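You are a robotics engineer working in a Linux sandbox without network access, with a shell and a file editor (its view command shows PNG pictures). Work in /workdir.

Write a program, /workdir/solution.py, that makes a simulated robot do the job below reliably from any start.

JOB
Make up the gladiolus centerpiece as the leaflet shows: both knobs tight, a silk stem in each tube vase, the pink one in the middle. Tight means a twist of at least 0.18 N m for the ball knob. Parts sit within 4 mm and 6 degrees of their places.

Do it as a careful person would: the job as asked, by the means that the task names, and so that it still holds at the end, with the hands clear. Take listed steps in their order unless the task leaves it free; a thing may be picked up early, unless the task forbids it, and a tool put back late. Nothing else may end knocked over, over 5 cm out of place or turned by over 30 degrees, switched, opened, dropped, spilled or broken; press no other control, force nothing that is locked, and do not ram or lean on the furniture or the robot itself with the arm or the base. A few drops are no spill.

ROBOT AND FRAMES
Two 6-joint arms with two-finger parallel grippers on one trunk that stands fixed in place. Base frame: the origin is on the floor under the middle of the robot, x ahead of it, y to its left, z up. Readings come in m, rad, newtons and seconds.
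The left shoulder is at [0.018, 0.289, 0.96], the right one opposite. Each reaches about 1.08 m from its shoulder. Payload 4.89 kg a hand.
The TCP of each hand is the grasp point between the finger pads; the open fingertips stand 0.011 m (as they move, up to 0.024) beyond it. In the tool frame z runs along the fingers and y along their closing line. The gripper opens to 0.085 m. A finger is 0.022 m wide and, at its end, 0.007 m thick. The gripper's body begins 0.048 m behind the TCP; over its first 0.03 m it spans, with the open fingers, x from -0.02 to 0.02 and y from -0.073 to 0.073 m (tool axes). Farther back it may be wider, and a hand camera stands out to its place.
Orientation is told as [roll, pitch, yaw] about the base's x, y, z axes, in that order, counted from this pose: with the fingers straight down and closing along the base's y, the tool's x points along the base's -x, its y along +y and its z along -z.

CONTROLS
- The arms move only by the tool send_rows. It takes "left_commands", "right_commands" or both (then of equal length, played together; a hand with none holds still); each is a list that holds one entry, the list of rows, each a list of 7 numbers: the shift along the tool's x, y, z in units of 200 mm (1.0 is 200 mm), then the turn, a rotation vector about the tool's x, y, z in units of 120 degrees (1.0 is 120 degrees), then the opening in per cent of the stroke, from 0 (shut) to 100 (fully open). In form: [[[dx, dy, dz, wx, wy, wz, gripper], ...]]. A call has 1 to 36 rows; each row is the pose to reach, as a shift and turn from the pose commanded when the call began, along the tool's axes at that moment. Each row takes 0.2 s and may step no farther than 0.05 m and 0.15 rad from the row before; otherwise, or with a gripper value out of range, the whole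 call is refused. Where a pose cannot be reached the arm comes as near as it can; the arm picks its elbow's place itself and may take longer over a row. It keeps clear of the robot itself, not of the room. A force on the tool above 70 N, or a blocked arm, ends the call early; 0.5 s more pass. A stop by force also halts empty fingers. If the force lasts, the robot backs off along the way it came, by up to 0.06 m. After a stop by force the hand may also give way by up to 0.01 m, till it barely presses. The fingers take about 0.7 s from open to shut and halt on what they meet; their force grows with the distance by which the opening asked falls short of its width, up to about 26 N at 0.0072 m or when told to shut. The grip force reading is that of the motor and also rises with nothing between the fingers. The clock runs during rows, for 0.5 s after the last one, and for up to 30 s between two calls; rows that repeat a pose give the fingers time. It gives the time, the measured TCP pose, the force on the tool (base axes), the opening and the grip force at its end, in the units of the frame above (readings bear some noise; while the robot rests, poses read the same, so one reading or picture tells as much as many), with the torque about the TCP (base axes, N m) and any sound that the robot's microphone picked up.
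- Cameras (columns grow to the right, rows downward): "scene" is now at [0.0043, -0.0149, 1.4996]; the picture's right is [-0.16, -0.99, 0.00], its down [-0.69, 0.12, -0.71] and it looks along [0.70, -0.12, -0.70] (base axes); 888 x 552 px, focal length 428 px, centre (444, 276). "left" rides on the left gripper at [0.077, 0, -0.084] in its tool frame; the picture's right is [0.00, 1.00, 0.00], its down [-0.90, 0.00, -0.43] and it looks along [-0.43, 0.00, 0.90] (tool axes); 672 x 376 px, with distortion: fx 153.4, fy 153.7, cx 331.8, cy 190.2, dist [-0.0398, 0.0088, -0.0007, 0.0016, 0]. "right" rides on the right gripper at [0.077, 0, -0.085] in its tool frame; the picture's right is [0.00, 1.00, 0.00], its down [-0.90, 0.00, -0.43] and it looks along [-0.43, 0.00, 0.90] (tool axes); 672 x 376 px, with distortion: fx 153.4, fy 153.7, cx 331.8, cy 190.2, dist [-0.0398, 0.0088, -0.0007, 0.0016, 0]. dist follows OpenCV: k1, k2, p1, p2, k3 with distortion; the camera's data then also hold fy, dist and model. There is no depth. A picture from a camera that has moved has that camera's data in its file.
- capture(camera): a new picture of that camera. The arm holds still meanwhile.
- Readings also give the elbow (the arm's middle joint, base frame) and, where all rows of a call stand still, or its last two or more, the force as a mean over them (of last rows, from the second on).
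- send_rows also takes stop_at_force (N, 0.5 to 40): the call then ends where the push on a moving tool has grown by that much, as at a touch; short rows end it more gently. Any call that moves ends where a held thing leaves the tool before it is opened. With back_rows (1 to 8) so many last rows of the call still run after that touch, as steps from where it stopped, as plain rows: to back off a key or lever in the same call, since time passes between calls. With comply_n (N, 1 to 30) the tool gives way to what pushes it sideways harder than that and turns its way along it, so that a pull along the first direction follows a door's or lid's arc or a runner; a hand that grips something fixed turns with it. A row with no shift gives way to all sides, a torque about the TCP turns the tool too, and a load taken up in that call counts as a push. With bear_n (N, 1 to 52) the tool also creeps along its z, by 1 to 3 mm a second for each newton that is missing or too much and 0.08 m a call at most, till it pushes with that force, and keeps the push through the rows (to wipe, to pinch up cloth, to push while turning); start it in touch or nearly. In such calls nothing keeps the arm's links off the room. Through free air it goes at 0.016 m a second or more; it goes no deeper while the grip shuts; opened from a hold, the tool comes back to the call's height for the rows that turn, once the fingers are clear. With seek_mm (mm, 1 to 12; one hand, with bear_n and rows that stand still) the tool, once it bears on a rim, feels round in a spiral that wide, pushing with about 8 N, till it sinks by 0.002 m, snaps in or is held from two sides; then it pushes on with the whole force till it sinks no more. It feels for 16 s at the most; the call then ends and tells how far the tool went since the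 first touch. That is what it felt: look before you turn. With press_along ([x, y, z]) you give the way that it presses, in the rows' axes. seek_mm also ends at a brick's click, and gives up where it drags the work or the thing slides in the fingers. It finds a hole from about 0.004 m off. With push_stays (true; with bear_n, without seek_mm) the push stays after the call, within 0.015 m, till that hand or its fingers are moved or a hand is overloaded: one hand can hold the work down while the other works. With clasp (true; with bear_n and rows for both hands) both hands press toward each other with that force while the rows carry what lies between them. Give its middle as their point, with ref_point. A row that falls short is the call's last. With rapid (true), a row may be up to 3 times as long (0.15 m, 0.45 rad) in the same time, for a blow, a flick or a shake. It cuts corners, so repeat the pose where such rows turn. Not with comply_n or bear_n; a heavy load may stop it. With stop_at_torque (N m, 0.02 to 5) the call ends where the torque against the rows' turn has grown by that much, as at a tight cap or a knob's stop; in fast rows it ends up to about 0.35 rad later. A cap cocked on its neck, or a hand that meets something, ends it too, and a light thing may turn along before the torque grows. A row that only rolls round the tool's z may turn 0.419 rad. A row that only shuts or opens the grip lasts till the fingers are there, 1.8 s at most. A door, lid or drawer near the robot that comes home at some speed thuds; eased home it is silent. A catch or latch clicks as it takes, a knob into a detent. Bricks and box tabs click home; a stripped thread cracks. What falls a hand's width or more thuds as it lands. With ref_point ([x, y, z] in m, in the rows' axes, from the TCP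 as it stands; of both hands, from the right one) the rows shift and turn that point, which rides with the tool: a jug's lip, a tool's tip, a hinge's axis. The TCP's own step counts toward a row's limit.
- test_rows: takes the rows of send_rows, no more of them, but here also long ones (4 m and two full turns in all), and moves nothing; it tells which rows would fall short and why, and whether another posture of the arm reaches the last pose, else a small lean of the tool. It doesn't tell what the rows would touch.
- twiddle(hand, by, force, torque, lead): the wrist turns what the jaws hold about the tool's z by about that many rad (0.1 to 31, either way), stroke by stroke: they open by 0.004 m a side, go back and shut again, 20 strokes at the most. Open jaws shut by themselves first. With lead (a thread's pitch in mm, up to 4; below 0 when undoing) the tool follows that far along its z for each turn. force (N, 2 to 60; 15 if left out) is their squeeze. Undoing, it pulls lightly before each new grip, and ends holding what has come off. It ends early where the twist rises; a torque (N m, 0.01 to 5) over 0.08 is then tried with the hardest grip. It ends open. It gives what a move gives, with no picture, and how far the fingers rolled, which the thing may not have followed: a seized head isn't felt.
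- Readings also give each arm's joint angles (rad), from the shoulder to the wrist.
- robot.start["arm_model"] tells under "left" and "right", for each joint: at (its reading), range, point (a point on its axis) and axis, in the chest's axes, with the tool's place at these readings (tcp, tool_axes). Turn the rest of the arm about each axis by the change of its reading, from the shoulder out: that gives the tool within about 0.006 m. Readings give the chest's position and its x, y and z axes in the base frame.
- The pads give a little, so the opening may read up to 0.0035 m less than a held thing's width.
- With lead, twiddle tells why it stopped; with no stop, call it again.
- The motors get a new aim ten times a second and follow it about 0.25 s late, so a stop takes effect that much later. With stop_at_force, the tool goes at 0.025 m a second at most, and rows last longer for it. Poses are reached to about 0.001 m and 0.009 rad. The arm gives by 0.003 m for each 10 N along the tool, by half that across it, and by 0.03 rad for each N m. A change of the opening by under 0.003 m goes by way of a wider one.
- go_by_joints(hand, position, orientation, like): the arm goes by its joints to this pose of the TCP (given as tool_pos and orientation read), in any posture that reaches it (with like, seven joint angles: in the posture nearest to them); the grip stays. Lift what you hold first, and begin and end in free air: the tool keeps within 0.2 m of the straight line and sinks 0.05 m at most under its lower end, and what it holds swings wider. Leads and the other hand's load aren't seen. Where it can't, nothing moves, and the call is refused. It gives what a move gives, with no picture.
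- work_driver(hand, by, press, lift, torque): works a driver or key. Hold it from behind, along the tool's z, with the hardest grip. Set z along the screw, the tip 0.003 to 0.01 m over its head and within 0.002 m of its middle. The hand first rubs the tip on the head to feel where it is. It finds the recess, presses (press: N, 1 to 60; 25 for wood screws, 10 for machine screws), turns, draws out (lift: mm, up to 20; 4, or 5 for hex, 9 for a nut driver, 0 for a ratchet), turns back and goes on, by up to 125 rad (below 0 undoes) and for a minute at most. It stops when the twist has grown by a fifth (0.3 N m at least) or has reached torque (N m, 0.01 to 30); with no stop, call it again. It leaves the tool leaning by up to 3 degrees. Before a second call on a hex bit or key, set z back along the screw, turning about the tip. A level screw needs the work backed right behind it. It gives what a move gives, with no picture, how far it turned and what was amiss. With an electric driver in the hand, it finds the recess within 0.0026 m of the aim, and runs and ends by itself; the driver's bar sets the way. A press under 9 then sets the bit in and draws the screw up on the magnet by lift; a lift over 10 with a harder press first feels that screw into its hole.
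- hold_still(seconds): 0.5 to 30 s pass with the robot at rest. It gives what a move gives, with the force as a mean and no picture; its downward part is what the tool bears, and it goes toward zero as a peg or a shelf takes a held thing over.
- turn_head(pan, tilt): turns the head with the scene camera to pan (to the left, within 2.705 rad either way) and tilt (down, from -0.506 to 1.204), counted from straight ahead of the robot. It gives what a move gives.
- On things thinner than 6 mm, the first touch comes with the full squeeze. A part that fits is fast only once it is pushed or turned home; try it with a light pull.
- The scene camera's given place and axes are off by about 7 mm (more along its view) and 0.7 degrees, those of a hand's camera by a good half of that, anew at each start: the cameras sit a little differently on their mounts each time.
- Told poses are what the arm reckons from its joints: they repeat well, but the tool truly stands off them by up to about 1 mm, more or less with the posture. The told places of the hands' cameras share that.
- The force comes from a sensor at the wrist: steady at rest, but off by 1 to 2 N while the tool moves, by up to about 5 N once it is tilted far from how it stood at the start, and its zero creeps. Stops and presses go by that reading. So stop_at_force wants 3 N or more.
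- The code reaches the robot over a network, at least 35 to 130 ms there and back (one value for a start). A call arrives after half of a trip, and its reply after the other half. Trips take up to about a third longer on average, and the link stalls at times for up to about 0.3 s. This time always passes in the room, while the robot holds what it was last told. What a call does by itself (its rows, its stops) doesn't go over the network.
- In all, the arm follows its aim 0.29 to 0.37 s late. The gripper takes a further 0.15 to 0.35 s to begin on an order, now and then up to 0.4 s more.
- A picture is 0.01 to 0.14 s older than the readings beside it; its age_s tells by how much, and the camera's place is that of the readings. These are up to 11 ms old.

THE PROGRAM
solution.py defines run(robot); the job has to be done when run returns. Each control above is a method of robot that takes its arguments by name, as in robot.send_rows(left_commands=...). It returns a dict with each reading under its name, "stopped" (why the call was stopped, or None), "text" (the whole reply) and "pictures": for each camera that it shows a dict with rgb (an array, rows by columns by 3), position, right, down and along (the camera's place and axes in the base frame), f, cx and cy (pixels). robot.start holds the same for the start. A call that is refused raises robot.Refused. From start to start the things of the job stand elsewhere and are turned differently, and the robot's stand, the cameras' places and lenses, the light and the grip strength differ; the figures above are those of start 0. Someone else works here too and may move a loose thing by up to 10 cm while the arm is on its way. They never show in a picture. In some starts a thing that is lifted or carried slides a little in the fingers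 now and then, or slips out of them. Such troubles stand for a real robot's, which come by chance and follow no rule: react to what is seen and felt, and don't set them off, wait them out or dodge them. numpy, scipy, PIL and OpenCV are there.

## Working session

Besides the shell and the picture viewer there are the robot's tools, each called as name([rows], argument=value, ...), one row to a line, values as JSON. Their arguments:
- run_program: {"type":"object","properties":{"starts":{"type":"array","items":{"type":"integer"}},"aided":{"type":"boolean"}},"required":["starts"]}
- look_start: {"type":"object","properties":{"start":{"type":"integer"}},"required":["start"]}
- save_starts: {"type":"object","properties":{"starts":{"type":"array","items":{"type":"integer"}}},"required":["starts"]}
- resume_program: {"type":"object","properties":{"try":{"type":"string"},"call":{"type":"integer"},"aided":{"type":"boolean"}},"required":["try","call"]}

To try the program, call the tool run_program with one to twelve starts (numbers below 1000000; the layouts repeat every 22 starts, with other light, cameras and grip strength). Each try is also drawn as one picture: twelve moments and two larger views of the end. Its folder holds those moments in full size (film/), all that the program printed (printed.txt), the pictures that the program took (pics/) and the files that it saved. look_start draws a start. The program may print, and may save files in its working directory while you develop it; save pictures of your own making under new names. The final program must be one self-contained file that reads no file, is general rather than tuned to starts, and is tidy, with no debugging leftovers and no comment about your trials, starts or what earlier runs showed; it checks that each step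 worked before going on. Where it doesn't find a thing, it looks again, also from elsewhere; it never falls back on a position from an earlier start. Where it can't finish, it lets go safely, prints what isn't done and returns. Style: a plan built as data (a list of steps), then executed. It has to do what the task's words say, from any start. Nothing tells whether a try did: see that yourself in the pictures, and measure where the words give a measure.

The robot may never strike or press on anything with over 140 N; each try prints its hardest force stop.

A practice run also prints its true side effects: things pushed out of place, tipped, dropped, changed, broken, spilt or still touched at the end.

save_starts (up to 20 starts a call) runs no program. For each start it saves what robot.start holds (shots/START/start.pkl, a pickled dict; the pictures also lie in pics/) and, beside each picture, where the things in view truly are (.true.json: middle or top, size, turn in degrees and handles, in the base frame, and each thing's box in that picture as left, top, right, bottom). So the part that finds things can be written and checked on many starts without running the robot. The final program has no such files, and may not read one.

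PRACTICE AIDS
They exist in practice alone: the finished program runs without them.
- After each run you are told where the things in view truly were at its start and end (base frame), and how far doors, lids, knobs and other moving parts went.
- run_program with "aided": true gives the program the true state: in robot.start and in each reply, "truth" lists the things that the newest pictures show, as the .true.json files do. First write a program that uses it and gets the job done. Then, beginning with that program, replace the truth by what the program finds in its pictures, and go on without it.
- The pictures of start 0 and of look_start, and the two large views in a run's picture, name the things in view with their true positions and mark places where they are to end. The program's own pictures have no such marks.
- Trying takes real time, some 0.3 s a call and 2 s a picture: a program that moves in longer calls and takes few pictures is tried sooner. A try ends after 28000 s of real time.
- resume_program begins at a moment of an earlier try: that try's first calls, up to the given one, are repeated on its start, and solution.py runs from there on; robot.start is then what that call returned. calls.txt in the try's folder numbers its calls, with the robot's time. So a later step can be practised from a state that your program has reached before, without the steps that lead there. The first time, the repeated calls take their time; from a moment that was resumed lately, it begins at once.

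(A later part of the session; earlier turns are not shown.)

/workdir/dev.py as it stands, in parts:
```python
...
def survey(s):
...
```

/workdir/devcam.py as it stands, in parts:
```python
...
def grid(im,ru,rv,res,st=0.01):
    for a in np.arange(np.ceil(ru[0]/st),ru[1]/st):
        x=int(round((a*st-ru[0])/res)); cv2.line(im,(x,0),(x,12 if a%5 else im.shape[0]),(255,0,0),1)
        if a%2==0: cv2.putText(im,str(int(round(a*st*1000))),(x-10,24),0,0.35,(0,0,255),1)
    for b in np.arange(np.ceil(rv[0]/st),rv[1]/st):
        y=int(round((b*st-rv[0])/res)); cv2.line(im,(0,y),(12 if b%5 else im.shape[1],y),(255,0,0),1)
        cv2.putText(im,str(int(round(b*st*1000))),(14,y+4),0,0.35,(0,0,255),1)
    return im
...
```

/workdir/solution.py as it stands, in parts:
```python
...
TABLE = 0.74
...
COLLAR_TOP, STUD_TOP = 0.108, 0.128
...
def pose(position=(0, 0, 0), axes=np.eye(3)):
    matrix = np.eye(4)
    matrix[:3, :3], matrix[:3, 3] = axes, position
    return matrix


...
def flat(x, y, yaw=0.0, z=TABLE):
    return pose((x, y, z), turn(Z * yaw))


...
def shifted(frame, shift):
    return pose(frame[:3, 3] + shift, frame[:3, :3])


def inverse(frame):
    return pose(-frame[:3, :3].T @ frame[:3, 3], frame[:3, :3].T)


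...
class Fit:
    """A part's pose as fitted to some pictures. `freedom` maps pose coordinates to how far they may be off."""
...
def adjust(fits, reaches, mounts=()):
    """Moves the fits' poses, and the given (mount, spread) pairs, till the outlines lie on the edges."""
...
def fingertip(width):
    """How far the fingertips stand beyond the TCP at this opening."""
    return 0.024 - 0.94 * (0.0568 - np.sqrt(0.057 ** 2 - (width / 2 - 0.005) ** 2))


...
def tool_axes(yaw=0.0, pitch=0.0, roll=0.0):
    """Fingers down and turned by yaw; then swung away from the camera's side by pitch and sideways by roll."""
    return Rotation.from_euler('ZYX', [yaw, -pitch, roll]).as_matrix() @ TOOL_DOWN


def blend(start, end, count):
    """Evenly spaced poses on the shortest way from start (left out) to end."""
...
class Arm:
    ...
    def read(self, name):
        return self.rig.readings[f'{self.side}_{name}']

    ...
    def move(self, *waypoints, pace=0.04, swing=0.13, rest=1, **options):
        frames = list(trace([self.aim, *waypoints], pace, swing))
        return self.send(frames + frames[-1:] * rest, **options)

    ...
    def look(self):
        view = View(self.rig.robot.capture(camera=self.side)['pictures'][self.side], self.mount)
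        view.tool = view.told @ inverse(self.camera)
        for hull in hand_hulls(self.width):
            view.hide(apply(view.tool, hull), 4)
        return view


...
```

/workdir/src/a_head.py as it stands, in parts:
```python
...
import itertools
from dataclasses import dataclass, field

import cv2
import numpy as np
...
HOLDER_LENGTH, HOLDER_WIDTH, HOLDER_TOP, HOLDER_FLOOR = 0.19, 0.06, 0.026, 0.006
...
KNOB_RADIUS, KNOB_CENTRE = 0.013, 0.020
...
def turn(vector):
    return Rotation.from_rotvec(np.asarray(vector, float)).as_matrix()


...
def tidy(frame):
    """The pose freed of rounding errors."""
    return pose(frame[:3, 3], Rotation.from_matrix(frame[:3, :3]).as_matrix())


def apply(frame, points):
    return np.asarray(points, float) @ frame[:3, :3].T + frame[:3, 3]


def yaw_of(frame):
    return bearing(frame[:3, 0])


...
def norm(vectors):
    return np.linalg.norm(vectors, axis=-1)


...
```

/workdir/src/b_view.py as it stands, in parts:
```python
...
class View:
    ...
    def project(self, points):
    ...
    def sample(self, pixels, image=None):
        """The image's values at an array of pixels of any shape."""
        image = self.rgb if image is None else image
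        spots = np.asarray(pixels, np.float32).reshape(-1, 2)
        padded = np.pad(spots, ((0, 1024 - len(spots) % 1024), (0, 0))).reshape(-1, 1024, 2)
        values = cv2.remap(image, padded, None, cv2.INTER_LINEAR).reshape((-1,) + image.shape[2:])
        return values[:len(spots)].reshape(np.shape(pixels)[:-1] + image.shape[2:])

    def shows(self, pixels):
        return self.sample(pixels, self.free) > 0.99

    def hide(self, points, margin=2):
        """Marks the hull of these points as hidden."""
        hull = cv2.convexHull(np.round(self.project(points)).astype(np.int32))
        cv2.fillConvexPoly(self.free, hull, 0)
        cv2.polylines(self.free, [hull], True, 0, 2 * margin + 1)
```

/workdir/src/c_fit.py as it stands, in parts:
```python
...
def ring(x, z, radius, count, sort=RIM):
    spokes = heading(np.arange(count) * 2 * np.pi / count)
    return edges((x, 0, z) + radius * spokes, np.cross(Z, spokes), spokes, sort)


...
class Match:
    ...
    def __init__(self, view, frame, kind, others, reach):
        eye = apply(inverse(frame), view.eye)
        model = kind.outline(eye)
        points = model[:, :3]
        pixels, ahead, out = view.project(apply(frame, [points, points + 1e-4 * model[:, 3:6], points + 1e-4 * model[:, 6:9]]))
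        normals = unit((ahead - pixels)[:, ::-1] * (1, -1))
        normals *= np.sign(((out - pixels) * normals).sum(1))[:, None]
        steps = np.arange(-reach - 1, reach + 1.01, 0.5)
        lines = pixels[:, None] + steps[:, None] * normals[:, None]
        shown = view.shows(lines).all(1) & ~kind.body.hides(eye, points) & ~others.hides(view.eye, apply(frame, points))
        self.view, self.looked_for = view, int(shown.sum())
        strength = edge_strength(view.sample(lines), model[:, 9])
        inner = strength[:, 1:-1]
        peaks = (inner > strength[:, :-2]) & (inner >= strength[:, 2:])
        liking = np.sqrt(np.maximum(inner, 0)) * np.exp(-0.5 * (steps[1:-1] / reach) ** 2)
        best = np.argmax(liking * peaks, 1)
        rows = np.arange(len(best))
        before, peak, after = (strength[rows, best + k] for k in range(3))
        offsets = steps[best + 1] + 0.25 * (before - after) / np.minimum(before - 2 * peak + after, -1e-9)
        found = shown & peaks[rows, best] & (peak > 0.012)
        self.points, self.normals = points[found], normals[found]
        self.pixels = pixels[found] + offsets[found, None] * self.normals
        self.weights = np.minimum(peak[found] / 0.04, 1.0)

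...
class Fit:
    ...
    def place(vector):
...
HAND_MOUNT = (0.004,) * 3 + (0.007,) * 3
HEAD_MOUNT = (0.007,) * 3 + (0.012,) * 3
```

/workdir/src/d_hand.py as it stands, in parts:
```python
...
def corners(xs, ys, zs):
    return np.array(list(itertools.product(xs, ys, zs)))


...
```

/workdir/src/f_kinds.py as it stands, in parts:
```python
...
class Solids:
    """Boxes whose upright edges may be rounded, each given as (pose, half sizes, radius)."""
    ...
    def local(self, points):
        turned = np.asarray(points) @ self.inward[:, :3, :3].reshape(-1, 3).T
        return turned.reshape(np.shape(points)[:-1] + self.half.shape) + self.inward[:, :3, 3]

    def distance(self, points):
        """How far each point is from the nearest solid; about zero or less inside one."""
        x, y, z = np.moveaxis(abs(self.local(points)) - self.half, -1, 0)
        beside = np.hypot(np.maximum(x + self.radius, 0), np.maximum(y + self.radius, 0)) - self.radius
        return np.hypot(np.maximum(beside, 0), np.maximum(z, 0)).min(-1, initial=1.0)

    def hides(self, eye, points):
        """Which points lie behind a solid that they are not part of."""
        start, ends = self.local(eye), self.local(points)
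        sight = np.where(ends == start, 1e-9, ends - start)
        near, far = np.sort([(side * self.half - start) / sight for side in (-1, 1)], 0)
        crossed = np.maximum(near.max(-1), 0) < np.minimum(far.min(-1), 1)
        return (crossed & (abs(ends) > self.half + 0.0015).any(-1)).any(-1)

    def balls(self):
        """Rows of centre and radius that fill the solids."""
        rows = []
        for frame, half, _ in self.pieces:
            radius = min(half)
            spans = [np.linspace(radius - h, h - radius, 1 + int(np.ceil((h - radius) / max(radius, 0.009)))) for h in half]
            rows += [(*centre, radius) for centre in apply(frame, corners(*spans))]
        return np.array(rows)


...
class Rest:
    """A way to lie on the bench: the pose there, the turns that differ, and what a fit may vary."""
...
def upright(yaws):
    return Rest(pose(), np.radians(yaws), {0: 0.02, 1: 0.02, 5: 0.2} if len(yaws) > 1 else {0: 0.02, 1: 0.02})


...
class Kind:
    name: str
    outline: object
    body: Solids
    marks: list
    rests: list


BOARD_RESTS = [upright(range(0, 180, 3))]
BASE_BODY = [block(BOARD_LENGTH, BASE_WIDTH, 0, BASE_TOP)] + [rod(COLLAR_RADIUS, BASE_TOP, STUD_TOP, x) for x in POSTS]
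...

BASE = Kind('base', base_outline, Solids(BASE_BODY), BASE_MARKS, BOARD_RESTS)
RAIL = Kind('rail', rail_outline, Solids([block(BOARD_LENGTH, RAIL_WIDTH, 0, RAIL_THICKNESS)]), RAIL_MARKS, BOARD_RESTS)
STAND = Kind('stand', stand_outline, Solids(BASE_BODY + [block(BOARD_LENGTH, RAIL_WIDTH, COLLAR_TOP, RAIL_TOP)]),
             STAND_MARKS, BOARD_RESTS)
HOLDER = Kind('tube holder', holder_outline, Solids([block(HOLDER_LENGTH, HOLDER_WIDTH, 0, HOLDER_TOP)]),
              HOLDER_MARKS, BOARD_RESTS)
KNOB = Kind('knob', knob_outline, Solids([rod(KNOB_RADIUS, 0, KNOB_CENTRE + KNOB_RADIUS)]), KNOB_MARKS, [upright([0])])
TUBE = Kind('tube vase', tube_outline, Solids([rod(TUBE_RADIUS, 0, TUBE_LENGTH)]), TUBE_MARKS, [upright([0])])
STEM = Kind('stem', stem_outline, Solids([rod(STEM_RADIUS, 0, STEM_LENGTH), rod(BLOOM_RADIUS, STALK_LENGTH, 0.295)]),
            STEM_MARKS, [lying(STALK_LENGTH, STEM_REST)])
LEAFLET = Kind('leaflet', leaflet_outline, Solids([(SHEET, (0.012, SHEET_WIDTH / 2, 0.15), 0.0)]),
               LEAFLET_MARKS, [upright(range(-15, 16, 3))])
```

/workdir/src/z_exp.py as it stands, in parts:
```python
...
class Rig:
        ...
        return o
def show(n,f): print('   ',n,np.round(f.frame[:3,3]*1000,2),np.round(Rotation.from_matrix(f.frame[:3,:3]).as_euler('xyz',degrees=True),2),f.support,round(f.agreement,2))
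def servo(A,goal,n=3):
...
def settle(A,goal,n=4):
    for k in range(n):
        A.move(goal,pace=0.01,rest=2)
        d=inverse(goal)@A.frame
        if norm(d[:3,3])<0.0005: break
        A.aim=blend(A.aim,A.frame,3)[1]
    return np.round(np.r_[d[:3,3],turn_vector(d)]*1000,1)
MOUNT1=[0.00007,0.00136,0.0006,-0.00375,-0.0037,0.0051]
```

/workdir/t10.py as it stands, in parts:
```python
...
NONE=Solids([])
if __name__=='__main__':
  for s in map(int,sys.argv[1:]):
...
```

```bash
cd /workdir && cat > mk.sh <<'E'
#!/bin/bash
cd /workdir; cat src/[a-g]_*.py src/z_exp.py $1 > solution.py
E
sed -i 's/,f.support,round(f.agreement,2))/,round(float(f.agreement),2))/' src/z_exp.py
cat > e14.py <<'E'
def run(robot):
    g=Rig(robot); L,R=g.L,g.R; g.verbose=False; R.mount[:]=MOUNT1; NONE=Solids([]); FR={0:.02,1:.02,2:.001,5:.2}
    R.grip(0.065); R.move(shifted(R.aim,0.08*Z))
    L.move(pose((.45,.6,1.15),tool_axes()))
    B=flat(.7607,-.1722,np.radians(44.55))
    for goal in (flat(.70,-.17,np.radians(80)),flat(.76,-.19,np.radians(80)),flat(.74,-.2,np.radians(30))):
        k=adjust([Fit(STAND,B,[R.look()],FR,NONE)]); show('stand',k); B=k.frame
        grip=pose((0,0,COLLAR_TOP-0.002+fingertip(.046)),tool_axes())
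        settle(R,shifted(B@grip,0.03*Z)); R.move(B@grip,pace=0.005); R.grip(0); print(R.width,R.force)
        held=inverse(B)@R.aim
        end=shifted(goal,(B[2,3]-TABLE)*Z)@held
        for f in blend(R.aim,end,3):
            R.move(f,pace=0.008,swing=0.05,rest=0); print('  ',R.force,R.read('wrist_torque'))
        R.look(); R.grip(0.065); R.move(shifted(R.aim,0.08*Z)); B=goal
    k=adjust([Fit(STAND,B,[R.look()],FR,NONE)]); show('stand',k)
E
./mk.sh e14.py
```

```text
(no output)
```

resume_program(try="008_start1", call=19)

```text
start 1: the program ran to its end; ended at 81 s after 41 calls; force stops 0; side effects: none; picture: runs/026_start1/film.png
truly, at the start (base frame, m): vase stand base middle [0.76, -0.173, 0.804], turned 44.0 degrees; top rail middle [0.79, 0.003, 0.746], turned 3.0 degrees; tube vase middle [0.674, 0.214, 0.812], turned 87.0 degrees; silk gladiolus middle [0.827, -0.484, 0.776], turned -81.0 degrees; tube vase middle [0.827, 0.229, 0.812], turned 173.0 degrees; silk gladiolus middle [0.839, -0.558, 0.776], turned -81.0 degrees; tube vase middle [0.975, 0.004, 0.812], turned -166.0 degrees; silk gladiolus middle [0.816, -0.41, 0.776], turned -81.0 degrees; ball knob middle [0.769, 0.214, 0.757], turned -154.0 degrees; ball knob middle [0.703, 0.108, 0.757], turned -91.0 degrees; garage door remote middle [0.76, 0.39, 0.748], turned 7.0 degrees; blue mailer right inner wall middle [0.745, 0.493, 0.741], turned to -0.0 degrees (shut 90.0, open 0.0); blue mailer right wall top middle [0.745, 0.525, 0.741], turned to -0.0 degrees (shut 90.0, open 0.0); blue mailer right front ear middle [0.671, 0.57, 0.741], turned to -0.0 degrees (shut 90.0, open 0.0); blue mailer right outer wall middle [0.745, 0.557, 0.741], turned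 to -0.0 degrees (shut 90.0, open 0.0); tube holder middle [0.86, 0.145, 0.753], turned -90.0 degrees
truly, at the end (base frame, m): vase stand base middle [0.741, -0.201, 0.804], turned 31.0 degrees; top rail middle [0.74, -0.201, 0.854], turned 31.0 degrees; tube vase middle [0.674, 0.214, 0.812], turned 87.0 degrees; silk gladiolus middle [0.827, -0.484, 0.776], turned -81.0 degrees; tube vase middle [0.827, 0.229, 0.812], turned 173.0 degrees; silk gladiolus middle [0.839, -0.558, 0.776], turned -81.0 degrees; tube vase middle [0.975, 0.004, 0.812], turned -166.0 degrees; silk gladiolus middle [0.816, -0.41, 0.776], turned -81.0 degrees; ball knob middle [0.769, 0.214, 0.757], turned -154.0 degrees; ball knob middle [0.703, 0.108, 0.757], turned -91.0 degrees; stem rest middle [0.819, -0.485, 0.759], turned -81.0 degrees; leaflet middle [1.13, -0.157, 0.873], turned -90.0 degrees; tube holder middle [0.86, 0.145, 0.753], turned -90.0 degrees
truly, parts that move: blue mailer right inner wall turns from 90 (shut) to 0 (open) degrees: -0 at the start, -0 to -0 on the way, -0 at the end; blue mailer right wall top turns from 90 (shut) to 0 (open) degrees: -0 at the start, -0 to -0 on the way, -0 at the end; blue mailer right front ear turns from 90 (shut) to 0 (open) degrees: -0 at the start, -0 to -0 on the way, -0 at the end; blue mailer right outer wall turns from 90 (shut) to 0 (open) degrees: -0 at the start, -0 to -0 on the way, -0 at the end
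    stand [ 761.51 -172.38  739.97] [ 0.    0.   44.54] 0.74
0.046 [ 0.8  0.9 -0.2]
   [2.3 1.  0. ] [-0.02, -0.01, -0.17]
   [1.3 0.7 0.4] [-0.01, 0.01, -0.09]
   [ 1.5  0.2 -0.5] [0.15, 0.06, -0.09]
    stand [ 700.41 -169.86  740.05] [ 0.    0.   79.82] 0.76
0.046 [-1.2  0.7  1.9]
   [-3.2  0.9  1.8] [-0.18, 0.08, -0.04]
   [-1.9  0.1  0.6] [-0.16, 0.07, -0.13]
   [-1.7  1.3  0.7] [-0.03, -0.07, -0.02]
    stand [ 760.23 -189.8   739.89] [ 0.    0.   79.85] 0.73
0.046 [-0.9  1.   1. ]
   [0.3 1.6 3.3] [-0.27, 0.08, 0.14]
   [ 0.8 -0.2  3.8] [-0.15, 0.12, 0.31]
   [ 0.8  0.5 -0.3] [-0.03, 0.09, 0.12]
    stand [ 740.46 -200.4   740.19] [ 0.    0.   30.79] 0.61
```

```bash
cd /workdir; ls runs; grep -h twiddle runs/01[0-2]*/printed.txt | cut -c1-520 | head -8; tail -c 1500 runs/012_start1/printed.txt
```

```text
002_start1
004_start1
005_start1
006_start1
007_start1
008_start1
009_start1
010_start1
011_start1
012_start1
013_start1
014_start1
015_start1
016_start1
017_start1
018_start1
019_start1
020_start1
021_start1
022_start1
023_start1
024_start0
024_start1
024_start10
024_start2
024_start3
024_start4
024_start5
024_start6
024_start7
024_start8
024_start9
025_start11
025_start12
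025_start13
025_start14
025_start15
025_start16
025_start17
025_start18
025_start19
025_start20
025_start21
026_start1
117.6 twiddle r [0.6757, -0.2552, 0.894] [-0.002, -0.006, -2.643] F [0.0, 0.8, -0.5] T [-0.13, 0.02, -0.02] w 0.038 {'fingers rolled': 18.85, 'strokes': 7}
180.2 twiddle r [0.6748, -0.2552, 0.8922] [-0.009, 0.008, -2.641] F [0.4, 0.4, 0.0] T [-0.07, 0.07, -0.02] w 0.038 {'fingers rolled': 15.708, 'strokes': 6}
214.9 twiddle r [0.6748, -0.2551, 0.8923] [0.009, 0.007, -0.157] F [0.0, 0.3, 0.6] T [-0.06, 0.01, -0.02] w 0.0372 {'stopped': 'the twist at the wrist rose to the torque asked for', 'fingers rolled': 3.56, 'strokes': 4}
214.6 twiddle r [0.676, -0.2549, 0.891] [-0.012, 0.011, 0.37] F [0.9, 0.6, 0.0] T [-0.11, 0.14, -0.01] w 0.0372 {'stopped': 'the twist at the wrist rose to the torque asked for', 'fingers rolled': 3.176, 'strokes': 4}
, 1.501] F [-1.0, 0.3, 0.4] T [-0.07, 0.13, -0.02] w 0.0251 
222.7 send_rows r [0.6758, -0.2549, 0.8911] [0.004, -0.002, 1.501] F [-1.5, -0.1, 9.2] T [-0.06, 0.22, -0.03] w 0.0251 
228.7 send_rows r [0.676, -0.2547, 0.8905] [-0.003, 0.0, 1.148] F [-0.7, 0.9, 1.7] T [-0.13, 0.07, -0.15] w 0.0243 {'stopped': 'stopped in row 13 (right hand): the torque grew by the amount asked; the commanded pose is now the measured one'}
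229.8 hold_still r [0.6759, -0.2547, 0.8905] [-0.003, 0.0, 1.152] F [-1.3, 0.2, 1.2] T [-0.06, -0.13, -0.1] w 0.0243 
230.9 send_rows r [0.6756, -0.2548, 0.8905] [-0.003, 0.002, 1.133] F [1.4, 0.1, 0.6] T [-0.05, 0.03, -0.2] w 0.0243 {'stopped': 'stopped in row 3 (right hand): the torque grew by the amount asked; the commanded pose is now the measured one'}
232.0 hold_still r [0.6756, -0.2548, 0.8905] [-0.004, 0.002, 1.136] F [-1.8, -0.5, 1.4] T [0.01, 0.0, -0.14] w 0.0243 
233.1 send_rows r [0.6754, -0.2547, 0.8903] [-0.002, 0.0, 1.106] F [-0.3, 0.8, 0.5] T [-0.03, 0.05, -0.24] w 0.0243 {'stopped': 'stopped in row 3 (right hand): the torque grew by the amount asked; the commanded pose is now the measured one'}
234.2 hold_still r [0.6753, -0.2548, 0.8903] [-0.002, 0.001, 1.112] F [-2.1, -0.1, 1.7] T [-0.03, 0.01, -0.14] w 0.0243 
235.8 send_rows r [0.6753, -0.2548, 0.8903] [-0.001, 0.002, 1.115] F [-0.3, 0.5, 0.3] T [-0.1, -0.04, -0.01] w 0.0452 
237.1 send_rows r [0.6751, -0.2548, 0.9505] [-0.003, 0.0, 1.115] F [0.3, 0.9, 0.1] T [-0.14, 0.04, -0.02] w 0.0452 
```

```bash
cd /workdir && python3 - <<'E'
p='/workdir/src/f_kinds.py'; s=open(p).read()
old=s[s.index("    def hides(self, eye, points):"):s.index("    def balls(self):")]
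new='''    def hides(self, eye, points, own=False):
        """Which points lie in or behind a solid; a part's own solid does not hide the points on it."""
        start, ends = self.local(eye), self.local(points)
        sight = np.where(ends == start, 1e-9, ends - start)
        near, far = np.sort([(side * self.half - start) / sight for side in (-1, 1)], 0)
        crossed = np.maximum(near.max(-1), 0) < np.minimum(far.min(-1), 1)
        on_it = (abs(ends) < self.half + 0.0015).all(-1)
        return (crossed & ~(on_it & own)).any(-1)

    @cached_property
'''
s=s.replace(old,new)
s=s.replace("return Rest(pose(), np.radians(yaws), {0: 0.02, 1: 0.02, 5: 0.2} if len(yaws) > 1 else {0: 0.02, 1: 0.02})",
"return Rest(pose(), np.radians(yaws), {0: 0.02, 1: 0.02} | ({2: 0.0003, 5: 0.2} if len(yaws) > 1 else {}))")
open(p,'w').write(s)
p='/workdir/src/c_fit.py'; s=open(p).read()
s=s.replace("""        shown = view.shows(lines).all(1) & ~kind.body.hides(eye, points) & ~others.hides(view.eye, apply(frame, points))
""","""        hidden = kind.body.hides(eye, points, own=True) | others.hides(view.eye, apply(frame, points))
        shown = view.shows(lines).all(1) & ~hidden
""")
open(p,'w').write(s)
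p='/workdir/src/a_head.py'; s=open(p).read()
s=s.replace("from dataclasses import dataclass, field\n","from dataclasses import dataclass, field\nfrom functools import cached_property\n")
open(p,'w').write(s)
E
cat > src/g_find.py <<'E'
# ---------------------------------------------------------------- searching pictures

CELL = 0.003


def level_grid(low, high):
    xs, ys = (np.arange(a, b, CELL) for a, b in zip(low, high))
    return np.stack(np.broadcast_arrays(xs[:, None], ys, TABLE), -1)


class Search:
    """Maps of a stretch of the bench, drawn from some pictures, in which parts are looked for by their marks."""
    UNSEEN = 0.3

    def __init__(self, views, low, high):
        self.views, self.low, self.high = views, np.array(low[:2]), np.array(high[:2])
        self.grid = level_grid(self.low - 0.25, self.high + 0.25)
        self.maps = {}

    def contrast(self, view, cue, height):
        """The cue's strength in a level plane as one picture shows it, and how sharply it does so."""
        points = self.grid + height * Z
        pixels = view.project(points)
        shown = view.shows(pixels)
        values = 100 * np.log(view.sample(pixels) + 8) @ cue.mix
        values = np.where(shown, values - np.median(values[shown]) if shown.any() else 0, 0)
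        window = int(cue.surroundings / CELL) | 1
        around = cv2.medianBlur(np.clip(values + 128.5, 0, 255).astype(np.uint8), window) - 128.0
        sharpness = view.focal[0] / (norm(points - view.eye) + 0.15)
        return np.clip((values - around) / (100 * cue.level), 0, 1), shown * sharpness

    def strength(self, cue, height):
        key = cue, round(height / 0.004)
        if key not in self.maps:
            values, weights = np.moveaxis([self.contrast(view, cue, height) for view in self.views], 1, 0)
            self.maps[key] = (((values * weights).sum(0) + self.UNSEEN) / (weights.sum(0) + 1)).astype(np.float32)
        return self.maps[key]

    def scores(self, kind, frame, shape=(1, 1)):
        """How well a part shows its marks at this pose, and at so many cells from there along x and y."""
        total = np.zeros(shape, np.float32)
        last = np.subtract(self.grid.shape[:2], shape)
        for cue, weight, points in kind.marks:
            points = apply(frame, points) - self.grid[0, 0]
            cells = np.clip(np.round(points[:, :2] / CELL).astype(int), 0, last)
            for (i, j), height in zip(cells, points[:, 2]):
                total += np.float32(weight / len(points)) * self.strength(cue, height)[i:i + shape[0], j:j + shape[1]]
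        return total / sum(max(weight, 0) for _, weight, _ in kind.marks)

    def candidates(self, kind, rest, count=30):
        """The likeliest poses of a part that rests in this way, the best first."""
        shape = tuple(((self.high - self.low) / CELL).astype(int) + 1)
        frames = [flat(*self.low, yaw) @ rest.frame for yaw in rest.yaws]
        scores = np.array([self.scores(kind, frame, shape) for frame in frames])
        best = scores.max(0)
        peaks = np.argwhere(best == ndimage.maximum_filter(best, 9))
        peaks = peaks[np.argsort(-best[tuple(peaks.T)])[:count]]
        return [shifted(frames[scores[:, i, j].argmax()], (i * CELL, j * CELL, 0)) for i, j in peaks]


E
cat > src/h_bench.py <<'E'
# ---------------------------------------------------------------- what is known of the bench

WORK_AREA = (0.58, -0.75), (1.16, 0.56)
BACK_OF_BENCH = (0.92, -0.9), (1.25, 0.8)


@dataclass(eq=False)
class Thing:
    """Its pose is kept relative to its carrier, which is a hand, the stand, or none when it rests on the bench."""
    kind: Kind
    local: np.ndarray
    rest: Rest
    carrier: object = None
    pink: bool = False

    @property
    def frame(self):
        return self.local if self.carrier is None else self.carrier.frame @ self.local

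    @property
    def middle(self):
        return apply(self.frame, self.kind.body.balls[:, :3].mean(0))

    @property
    def pieces(self):
        return [(self.frame @ frame, half, radius) for frame, half, radius in self.kind.body.pieces]

    def put(self, frame, carrier=None):
        self.local = tidy(frame if carrier is None else inverse(carrier.frame) @ frame)
        self.carrier = carrier

    def cover(self, view, margin):
        for frame, half, _ in self.pieces:
            view.hide(apply(frame, corners(*np.outer(half, (-1, 1)))), margin)


class Bench:
    def __init__(self):
        self.things = []
        self.bare = None

    def loose(self, *kinds):
        return [thing for thing in self.things if thing.kind in kinds and thing.carrier is None]

    def solids(self, *left_out):
        """The solids of all things but these, what these carry and what is in a hand."""
        kept = [t for t in self.things if t not in left_out and not isinstance(t.carrier, Arm)]
        return Solids(piece for t in kept if t.carrier is None or t.carrier not in left_out for piece in t.pieces)

    def fit(self, thing, views, frame=None, freedom=None):
        """A fit that starts from the thing's known pose or the given one; it is yet to be adjusted."""
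        others = Solids(p for t in self.things if t is not thing and not isinstance(t.carrier, Arm) for p in t.pieces)
        return Fit(thing.kind, thing.frame if frame is None else frame, views, freedom or thing.rest.freedom, others)

    def is_vacant(self, thing, frame):
        balls = thing.kind.body.balls
        return np.mean(self.solids(thing).distance(apply(frame, balls[:, :3])) < 0.5 * balls[:, 3]) < 0.25

    def seated(self, thing, frame):
        """A tube that stands within the holder stands on its floor."""
        in_holder = any(Solids(holder.pieces).distance(frame[:3, 3]) < 1e-4 for holder in self.loose(HOLDER))
        return shifted(frame, HOLDER_FLOOR * Z) if thing.kind is TUBE and in_holder else frame

    def best_place(self, thing, search):
        """Where the search shows the thing best, other things' places left aside: (likeness, pose, rest)."""
        places = [(0.0, None, None)]
        for rest in thing.kind.rests:
            vacant = (frame for frame in search.candidates(thing.kind, rest) if self.is_vacant(thing, frame))
            for frame in itertools.islice(vacant, 4):
                fit = adjust([self.fit(thing, search.views, self.seated(thing, frame), rest.freedom)])
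                if self.is_vacant(thing, fit.frame):
                    places.append((fit.agreement * search.scores(thing.kind, fit.frame).item(), fit.frame, rest))
        return max(places, key=lambda place: place[0])

    def discover(self, kind, count, search, enough=None):
        """Adds things of this kind till so many are known or no more show."""
        while sum(thing.kind is kind for thing in self.things) < count:
            thing = Thing(kind, pose(), kind.rests[0])
            likeness, thing.local, thing.rest = self.best_place(thing, search)
            if likeness < (enough or kind.enough):
                return
            self.things.append(thing)

    def confirm(self, thing, views):
        """Refines the thing's pose if the newest of the pictures shows it at its known place."""
        newest = adjust([self.fit(thing, views[-1:])])
        search = Search(views[-1:], thing.middle, thing.middle)
        if newest.agreement * search.scores(thing.kind, newest.frame).item() < thing.kind.enough:
            return False
        thing.put(adjust([self.fit(thing, views, newest.frame)], (3, 2, 1.5)).frame)
        return True

    def locate(self, thing, search):
        """Updates the thing's pose if the search shows it anywhere."""
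        likeness, frame, rest = self.best_place(thing, search)
        if likeness < thing.kind.enough:
            return False
        if rest in BOARD_RESTS and frame[:3, 0] @ thing.frame[:3, 0] < 0:
            frame = frame @ pose(axes=turn(Z * np.pi))
        thing.put(frame)
        thing.rest = rest
        return True

    def map_bare_top(self, view):
        """Notes how far each spot is from the bench's edge and from whatever else lies there besides the parts."""
        pixels = view.project(level_grid(*WORK_AREA))
        colours = cv2.GaussianBlur(np.log(view.sample(pixels) + 8), (0, 0), 1)
        smooth = np.hypot(*np.gradient(colours, axis=(0, 1))).max(-1) < 0.05
        in_picture = view.shows(pixels)
        for thing in self.loose(BASE, STAND, RAIL, HOLDER, KNOB, TUBE):
            thing.cover(view, 4)
        patches, _ = ndimage.label(in_picture & (smooth | ~view.shows(pixels)))
        view.free[:] = 1
        top = patches == np.bincount(patches[patches > 0]).argmax()
        self.bare = CELL * ndimage.distance_transform_edt(np.pad(top, 1))[1:-1, 1:-1]

    def room(self, thing, frames):
        """How far the thing would be from all others, and from the edge, at each of these poses on the bench."""
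        balls = thing.kind.body.balls
        centres = carried(frames, balls[:, :3])
        cells = np.moveaxis((centres[..., :2] - WORK_AREA[0]) / CELL, -1, 0)
        bare = ndimage.map_coordinates(self.bare, cells, order=1) + 0.005
        return (np.minimum(self.solids(thing).distance(centres), bare) - balls[:, 3]).min(-1)


E
python3 - <<'E'
p='/workdir/src/a_head.py'; s=open(p).read()
s=s.replace('''def yaw_of(frame):''','''def carried(frames, points):
    """The points as they lie in each of many poses."""
    return points @ np.swapaxes(frames[..., :3, :3], -1, -2) + frames[..., None, :3, 3]


def spun(angle):
    return pose(axes=turn(Z * angle))


def yaw_of(frame):''')
open(p,'w').write(s)
p='/workdir/src/h_bench.py'; s=open(p).read()
s=s.replace("frame @ pose(axes=turn(Z * np.pi))","frame @ spun(np.pi)")
open(p,'w').write(s)
p='/workdir/src/f_kinds.py'; s=open(p).read()
s=s.replace("""    rests: list

""","""    rests: list
    enough: float

""")
s=s.replace("BASE_MARKS, BOARD_RESTS)","BASE_MARKS, BOARD_RESTS, 0.45)").replace("RAIL_MARKS, BOARD_RESTS)","RAIL_MARKS, BOARD_RESTS, 0.45)").replace("STAND_MARKS, BOARD_RESTS)","STAND_MARKS, BOARD_RESTS, 0.4)").replace("HOLDER_MARKS, BOARD_RESTS)","HOLDER_MARKS, BOARD_RESTS, 0.45)")
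s=s.replace("KNOB_MARKS, [upright([0])])","KNOB_MARKS, [upright([0])], 0.4)").replace("TUBE_MARKS, [upright([0])])","TUBE_MARKS, [upright([0])], 0.3)").replace("STEM_REST)])","STEM_REST)], 0.35)").replace("[upright(range(-15, 16, 3))])","[upright(range(-15, 16, 3))], 0.3)")
open(p,'w').write(s)
E
cat > t11.py <<'E'
exec(open('dev.py').read())
import sys,time
NAME={BASE:'vase stand base',RAIL:'top rail',HOLDER:'tube holder',KNOB:'ball knob',TUBE:'tube vase',STEM:'silk gladiolus',LEAFLET:'leaflet'}
def mid(kind,f): return apply(f,(0,0,.179)) if kind is STEM else f[:3,3]
def err(T,kind,f): return min([norm(mid(kind,f)[:2]-t['centre'][:2]) for t in T if t['name']==NAME[kind]]+[.999])
def calibrated(s):
    V,T,st=survey(s); V[2].mount=V[1].mount; B=Bench()
    for kind in (BASE,RAIL,HOLDER):
        t=[t for t in T if t['name']==NAME[kind]][0]
        B.things.append(Thing(kind,flat(*t['centre'][:2],np.radians(t['yaw']+(90 if kind is HOLDER else 0))),kind.rests[0]))
    S=Search(V[:1],*WORK_AREA)
    tot=sum(S.scores(t.kind,shifted(t.frame,(-20*CELL,-20*CELL,0)),(41,41)) for t in B.things)
    d=CELL*(np.array(np.unravel_index(tot.argmax(),tot.shape))-20)
    V[0].mount[:3]=-V[0].told[:2,:3].T@d
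    fits=[B.fit(t,V,freedom={0:.001,1:.001,5:.02}) for t in B.things]
    adjust(fits,(5,4,3,2,1.5),[(V[0].mount,HEAD_MOUNT),(V[1].mount,HAND_MOUNT),(V[3].mount,HAND_MOUNT)])
    for t,f in zip(B.things,fits): t.put(f.frame)
    return V,T,st,B,fits
if __name__=='__main__':
  tiles=[]
  for s in map(int,sys.argv[1:]):
    t0=time.time(); V,T,st,B,fits=calibrated(s); out=[]
    for kind,n,S in ((LEAFLET,3,Search(V[:1],*BACK_OF_BENCH)),(TUBE,3,S:=Search(V,*WORK_AREA)),(STEM,3,S),(KNOB,2,S)):
        out.append(kind.name[:4])
        for k in range(n+1):
            t=Thing(kind,pose(),kind.rests[0]); l,t.local,t.rest=B.best_place(t,S)
            if t.local is None: out.append('none'); continue
            e=err(T,kind,t.local); out.append('%.2f%s'%(l,'*' if e<.007 else ' '))
            if k<n and l>kind.enough: B.things.append(t)
    B.map_bare_top(V[0]); tiles.append(np.clip(B.bare[::-1,::-1]*4000,0,255))
    pickle.dump((B.bare,[(t.kind.name,t.local) for t in B.things],st),open(f'v/bench{s}.pkl','wb'))
    print(s,'%.2f'%min(f.agreement for f in fits),' '.join(out),round(time.time()-t0,1))
  tiles+=[tiles[0]*0]*(-len(tiles)%4)
  cv2.imwrite('v/a.png',np.vstack([np.hstack(tiles[i:i+4]) for i in range(0,len(tiles),4)]))
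E
time python3 t11.py $(seq 0 21)
```

```text
0 0.89 leaf 0.56  0.11  0.11  0.11  tube 0.86* 0.84* 0.78* 0.14  stem 0.83* 0.80* 0.78* 0.02  knob 0.63* 0.57* 0.18  3.2
1 0.88 leaf 0.55  0.16  0.16  0.16  tube 0.86* 0.86* 0.76* 0.13  stem 0.71* 0.70* 0.68* 0.07  knob 0.61* 0.55* 0.40  3.0
2 0.79 leaf 0.52  0.13  0.13  0.13  tube 0.81* 0.75* 0.71* 0.14  stem 0.53* 0.52* 0.50* none knob 0.56* 0.44* 0.24  3.1
3 0.80 leaf 0.57  0.15  0.15  0.15  tube 0.83* 0.84* 0.77* 0.15  stem 0.79* 0.78* 0.65* 0.04  knob 0.60* 0.53* 0.14  3.7
4 0.88 leaf 0.56  0.17  0.17  0.17  tube 0.83* 0.80* 0.72* 0.11  stem 0.59* 0.58* 0.56* 0.03  knob 0.58* 0.48* 0.26  2.8
5 0.81 leaf 0.45  0.19  0.19  0.19  tube 0.82* 0.81* 0.76* 0.12  stem 0.73* 0.71* 0.59* 0.07  knob 0.65* 0.61* 0.37  3.3
6 0.84 leaf 0.54  0.21  0.21  0.21  tube 0.80* 0.79* 0.72* 0.16  stem 0.71* 0.70* 0.68* 0.06  knob 0.52* 0.51* 0.18  2.8
7 0.86 leaf 0.55  0.13  0.13  0.13  tube 0.84* 0.81* 0.77* 0.12  stem 0.70* 0.70* 0.70* 0.05  knob 0.57* 0.53* 0.37  2.9
8 0.88 leaf 0.55  0.20  0.20  0.20  tube 0.94* 0.87* 0.83* 0.15  stem 0.73* 0.69* 0.67* 0.09  knob 0.58* 0.49* 0.14  2.9
9 0.89 leaf 0.58  0.10  0.10  0.10  tube 0.80* 0.80* 0.78* 0.15  stem 0.80* 0.79* 0.76* 0.03  knob 0.61* 0.46* 0.18  2.8
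10 0.80 leaf 0.59  0.17  0.17  0.17  tube 0.86* 0.82* 0.79* 0.12  stem 0.75* 0.75* 0.68* 0.04  knob 0.72* 0.51* 0.27  2.7
11 0.84 leaf 0.59  0.11  0.11  0.11  tube 0.91* 0.90* 0.83* 0.14  stem 0.68* 0.65* 0.64* 0.05  knob 0.61* 0.47* 0.23  2.6
12 0.80 leaf 0.53  0.18  0.18  0.18  tube 0.86* 0.85* 0.90* 0.16  stem 0.66* 0.64* 0.61* 0.03  knob 0.54* 0.53* 0.32  2.6
13 0.83 leaf 0.58  0.14  0.14  0.14  tube 0.82* 0.78* 0.65* 0.13  stem 0.63* 0.60* 0.55* 0.08  knob 0.62* 0.53* 0.42  2.7
14 0.80 leaf 0.57  0.15  0.15  0.15  tube 0.75* 0.73* 0.59* 0.15  stem 0.63* 0.63* 0.51* 0.07  knob 0.49* 0.48* 0.26  2.6
15 0.73 leaf 0.32  0.17  0.17  0.17  tube 0.58* 0.50* 0.35* 0.14  stem 0.69* 0.66* 0.59* 0.07  knob 0.53* 0.49* 0.16  2.6
16 0.85 leaf 0.58  0.18  0.18  0.18  tube 0.85* 0.82* 0.77* 0.12  stem 0.60* 0.59* 0.59* 0.12  knob 0.53* 0.52* 0.36  2.7
17 0.82 leaf 0.37  0.24  0.24  0.24  tube 0.87* 0.80* 0.77* 0.10  stem 0.74* 0.70* 0.66* 0.03  knob 0.61* 0.41* 0.29  2.7
18 0.81 leaf 0.37  0.21  0.21  0.21  tube 0.79* 0.78* 0.74* 0.14  stem 0.70* 0.70* 0.60* 0.04  knob 0.50* 0.45* 0.29  2.8
19 0.82 leaf 0.67  0.12  0.12  0.12  tube 0.82* 0.71* 0.69* 0.14  stem 0.71* 0.69* 0.69* 0.11  knob 0.51* 0.51* 0.34  2.7
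20 0.82 leaf 0.59  0.12  0.12  0.12  tube 0.69* 0.59* 0.54* 0.13  stem 0.68* 0.67* 0.55* 0.03  knob 0.52* 0.35* 0.35* 2.7
21 0.82 leaf 0.53  0.12  0.12  0.12  tube 0.79* 0.75* 0.74* 0.13  stem 0.63* 0.63* 0.57* 0.06  knob 0.58* 0.51* 0.42  2.8[ WARN:0@62.945] global loadsave.cpp:1063 imwrite_ Unsupported depth image for selected encoder is fallbacked to CV_8U.

real	1m3.158s
user	1m8.955s
sys	0m1.709s
```

View /workdir/v/a.png

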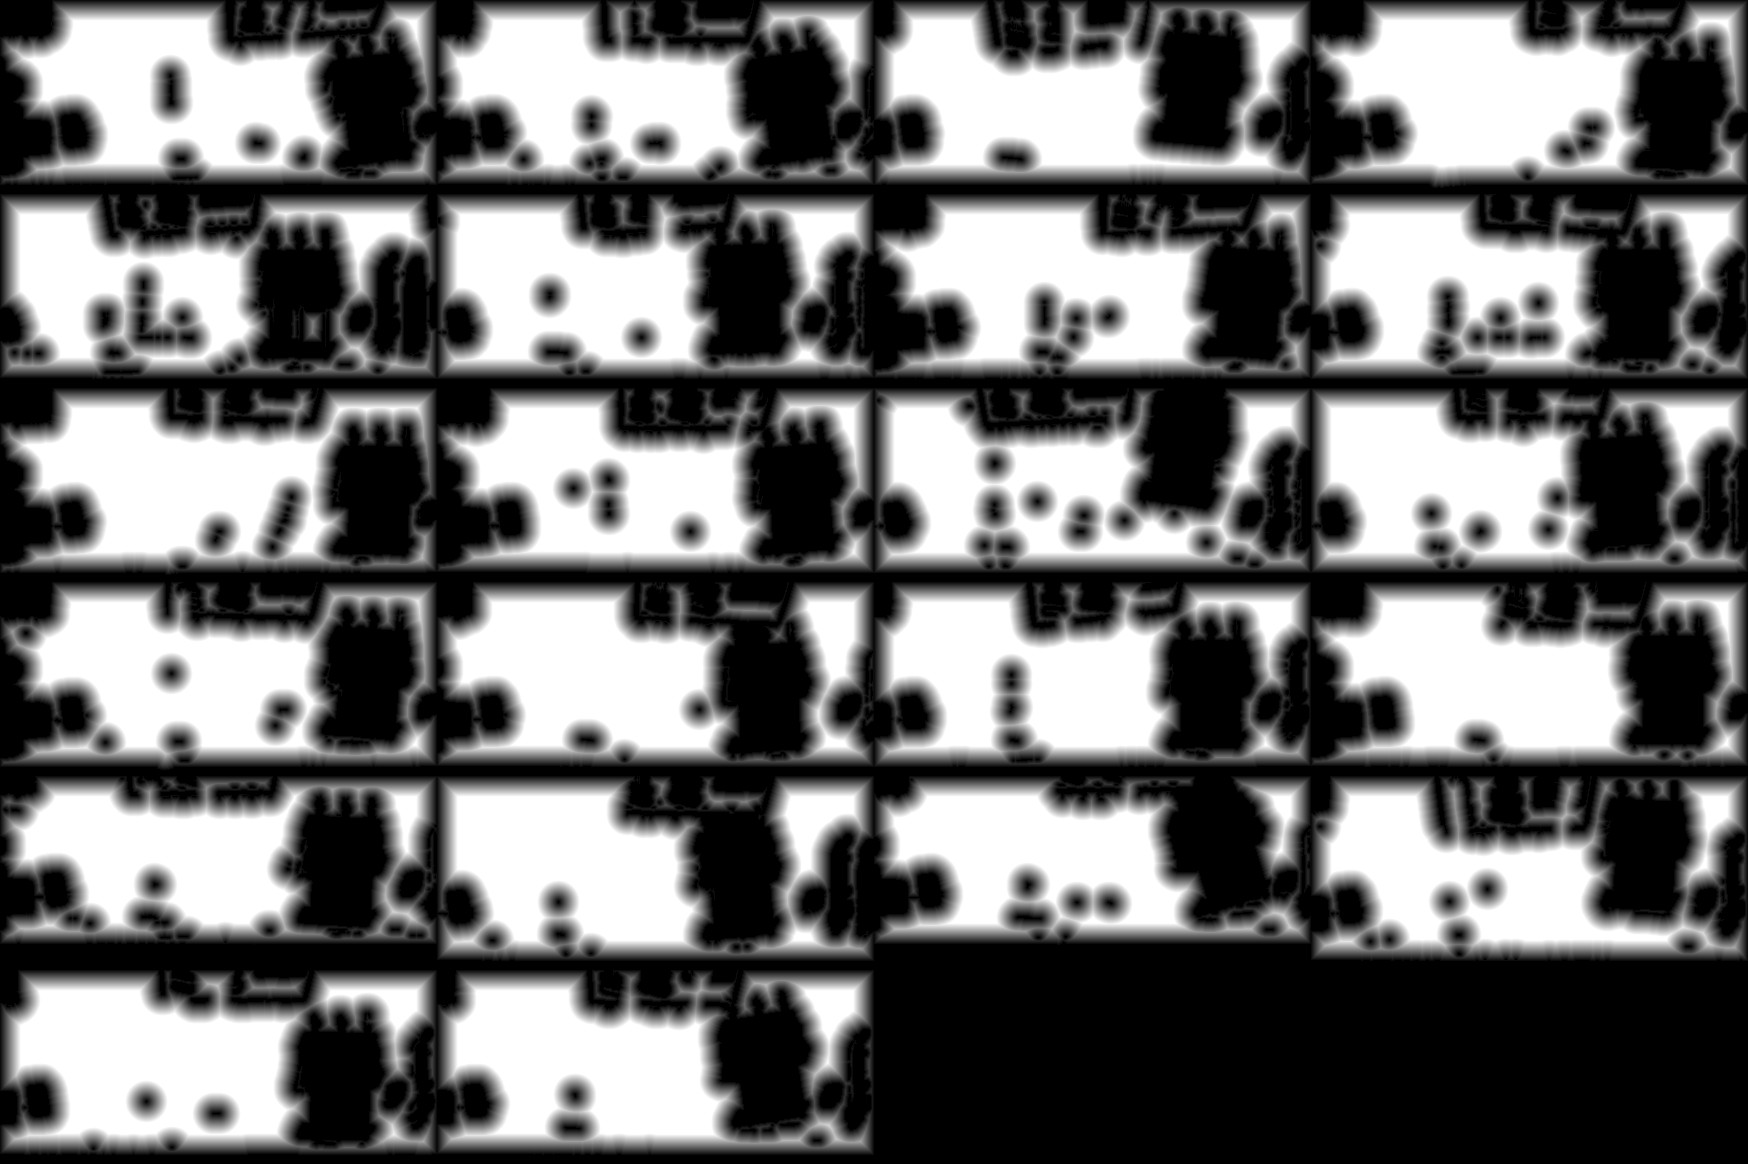

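```bash
cd /workdir && python3 - <<'E'
p='/workdir/src/h_bench.py'; s=open(p).read()
s=s.replace("""        top = patches == np.bincount(patches[patches > 0]).argmax()
""","""        top = ndimage.binary_closing(patches == np.bincount(patches[patches > 0]).argmax(), np.ones((5, 5)))
""").replace("CELL * ndimage.distance_transform_edt(np.pad(top, 1))[1:-1, 1:-1]","CELL * ndimage.distance_transform_edt(top)")
open(p,'w').write(s)
E
cat > t12.py <<'E'
exec(open('t11.py').read().split("if __name__")[0])
for s in range(22):
    V,T,st,B,fits=calibrated(s); S=Search(V,*WORK_AREA)
    B.discover(TUBE,3,S); B.discover(STEM,3,S); out=[]
    for G in (Cue((.3,.3,-1),.09,.5),Cue((.5,.5,-1),.09,.35),Cue((.5,.5,-1),.09,.5),Cue((.2,.7,-1),.09,.4)):
        KNOB.marks=[(G,1.0,ring(0,KNOB_CENTRE,0.007,6)[:,:3]),(G,-1.0,ring(0,KNOB_CENTRE,0.024,12)[:,:3])]
        n=len(B.things)
        for k in range(3):
            t=Thing(KNOB,pose(),KNOB.rests[0]); l,t.local,t.rest=B.best_place(t,S)
            if t.local is None: out.append('none'); continue
            e=err(T,KNOB,t.local); out.append('%.2f%s'%(l,'*' if e<.007 else '(%.2f,%5.2f)'%tuple(t.local[:2,3]))); B.things.append(t)
        del B.things[n:]; out.append('|')
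    print(s,' '.join(out))
E
python3 t12.py
```

```text
0 0.63* 0.57* 0.26(1.07,-0.30) | 0.62* 0.54* 0.24(0.75,-0.74) | 0.57* 0.45* 0.20(0.68, 0.47) | 0.63* 0.53* 0.20(0.68, 0.47) |
1 0.61* 0.55* 0.40(0.78,-0.75) | 0.62* 0.55* 0.24(0.93,-0.75) | 0.55* 0.47* 0.38(0.78,-0.75) | 0.62* 0.54* 0.38(0.78,-0.75) |
2 0.56* 0.44* 0.24(0.78,-0.70) | 0.53* 0.45* 0.20(0.78,-0.70) | 0.44* 0.40* 0.20(0.78,-0.70) | 0.53* 0.45* 0.21(0.78,-0.70) |
3 0.60* 0.53* 0.30(1.08,-0.31) | 0.59* 0.53* 0.18(0.68, 0.47) | 0.54* 0.49* 0.16(0.68, 0.47) | 0.60* 0.53* 0.16(0.68, 0.47) |
4 0.58* 0.48* 0.43(1.07, 0.06) | 0.57* 0.45* 0.35(1.06, 0.06) | 0.56* 0.42* 0.24(0.78,-0.60) | 0.57* 0.47* 0.34(1.06, 0.06) |
5 0.65* 0.61* 0.40(1.07,-0.05) | 0.67* 0.60* 0.31(0.78,-0.64) | 0.63* 0.58* 0.31(0.78,-0.65) | 0.66* 0.62* 0.34(0.78,-0.65) |
6 0.52* 0.51* 0.26(1.06,-0.29) | 0.52* 0.51* 0.17(0.68, 0.47) | 0.48* 0.46* 0.15(0.68, 0.47) | 0.52* 0.51* 0.15(0.68, 0.47) |
7 0.57* 0.53* 0.37(0.78,-0.70) | 0.55* 0.53* 0.33(0.78,-0.70) | 0.49* 0.48* 0.34(0.78,-0.70) | 0.55* 0.53* 0.36(0.78,-0.70) |
8 0.58* 0.49* 0.40(1.07,-0.16) | 0.57* 0.44* 0.20(0.68, 0.47) | 0.53* 0.39* 0.19(0.68, 0.47) | 0.58* 0.44* 0.19(0.68, 0.47) |
9 0.61* 0.46* 0.32(1.06,-0.16) | 0.59* 0.21(0.68, 0.47) 0.42* | 0.55* 0.39* 0.20(0.68, 0.46) | 0.59* 0.42* 0.21(1.05,-0.20) |
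10 0.72* 0.51* 0.35(1.08, 0.06) | 0.72* 0.52* 0.20(0.93,-0.65) | 0.66* 0.53* 0.19(0.78,-0.64) | 0.72* 0.52* 0.21(0.78,-0.64) |
11 0.61* 0.47* 0.38(1.08,-0.10) | 0.61* 0.45* 0.27(1.08,-0.10) | 0.60* 0.44* 0.21(0.93,-0.65) | 0.61* 0.46* 0.27(1.08,-0.10) |
12 0.54* 0.53* 0.40(1.06,-0.16) | 0.53* 0.53* 0.14(0.80, 0.47) | 0.51* 0.47* 0.13(0.68, 0.47) | 0.54* 0.54* 0.22(1.06,-0.16) |
13 0.62* 0.53* 0.42(0.78,-0.75) | 0.61* 0.54* 0.39(0.78,-0.75) | 0.59* 0.49* 0.37(0.78,-0.75) | 0.61* 0.54* 0.39(0.78,-0.75) |
14 0.49* 0.48* 0.26(0.78,-0.70) | 0.48* 0.48* 0.26(0.78,-0.70) | 0.47* 0.44* 0.26(0.78,-0.70) | 0.48* 0.48* 0.27(0.78,-0.70) |
15 0.53* 0.49* 0.23(1.04,-0.21) | 0.51* 0.49* 0.17(0.79, 0.47) | 0.49* 0.47* 0.15(0.79, 0.47) | 0.51* 0.48* 0.15(0.79, 0.47) |
16 0.53* 0.52* 0.36(0.83,-0.75) | 0.52* 0.51* 0.31(0.83,-0.75) | 0.52* 0.50* 0.34(0.83,-0.75) | 0.53* 0.52* 0.34(0.83,-0.75) |
17 0.61* 0.41* 0.37(1.06,-0.20) | 0.57* 0.38* 0.28(0.78,-0.64) | 0.54* 0.39* 0.27(0.78,-0.65) | 0.57* 0.38* 0.28(0.78,-0.65) |
18 0.50* 0.45* 0.39(1.13,-0.19) | 0.51* 0.46* 0.25(0.83,-0.75) | 0.47* 0.40* 0.28(0.83,-0.75) | 0.51* 0.45* 0.28(0.83,-0.75) |
19 0.51* 0.51* 0.34(0.78,-0.70) | 0.51* 0.50* 0.28(0.78,-0.70) | 0.49* 0.49* 0.31(0.78,-0.70) | 0.52* 0.52* 0.33(0.78,-0.70) |
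20 0.52* 0.35* 0.31(0.78,-0.70) | 0.52* 0.35* 0.31(0.78,-0.70) | 0.49* 0.31* 0.27(0.78,-0.70) | 0.52* 0.32* 0.31(0.78,-0.70) |
21 0.58* 0.51* 0.42(0.78,-0.70) | 0.59* 0.51* 0.38(0.78,-0.70) | 0.56* 0.49* 0.37(0.78,-0.70) | 0.59* 0.52* 0.37(0.78,-0.70) |
```

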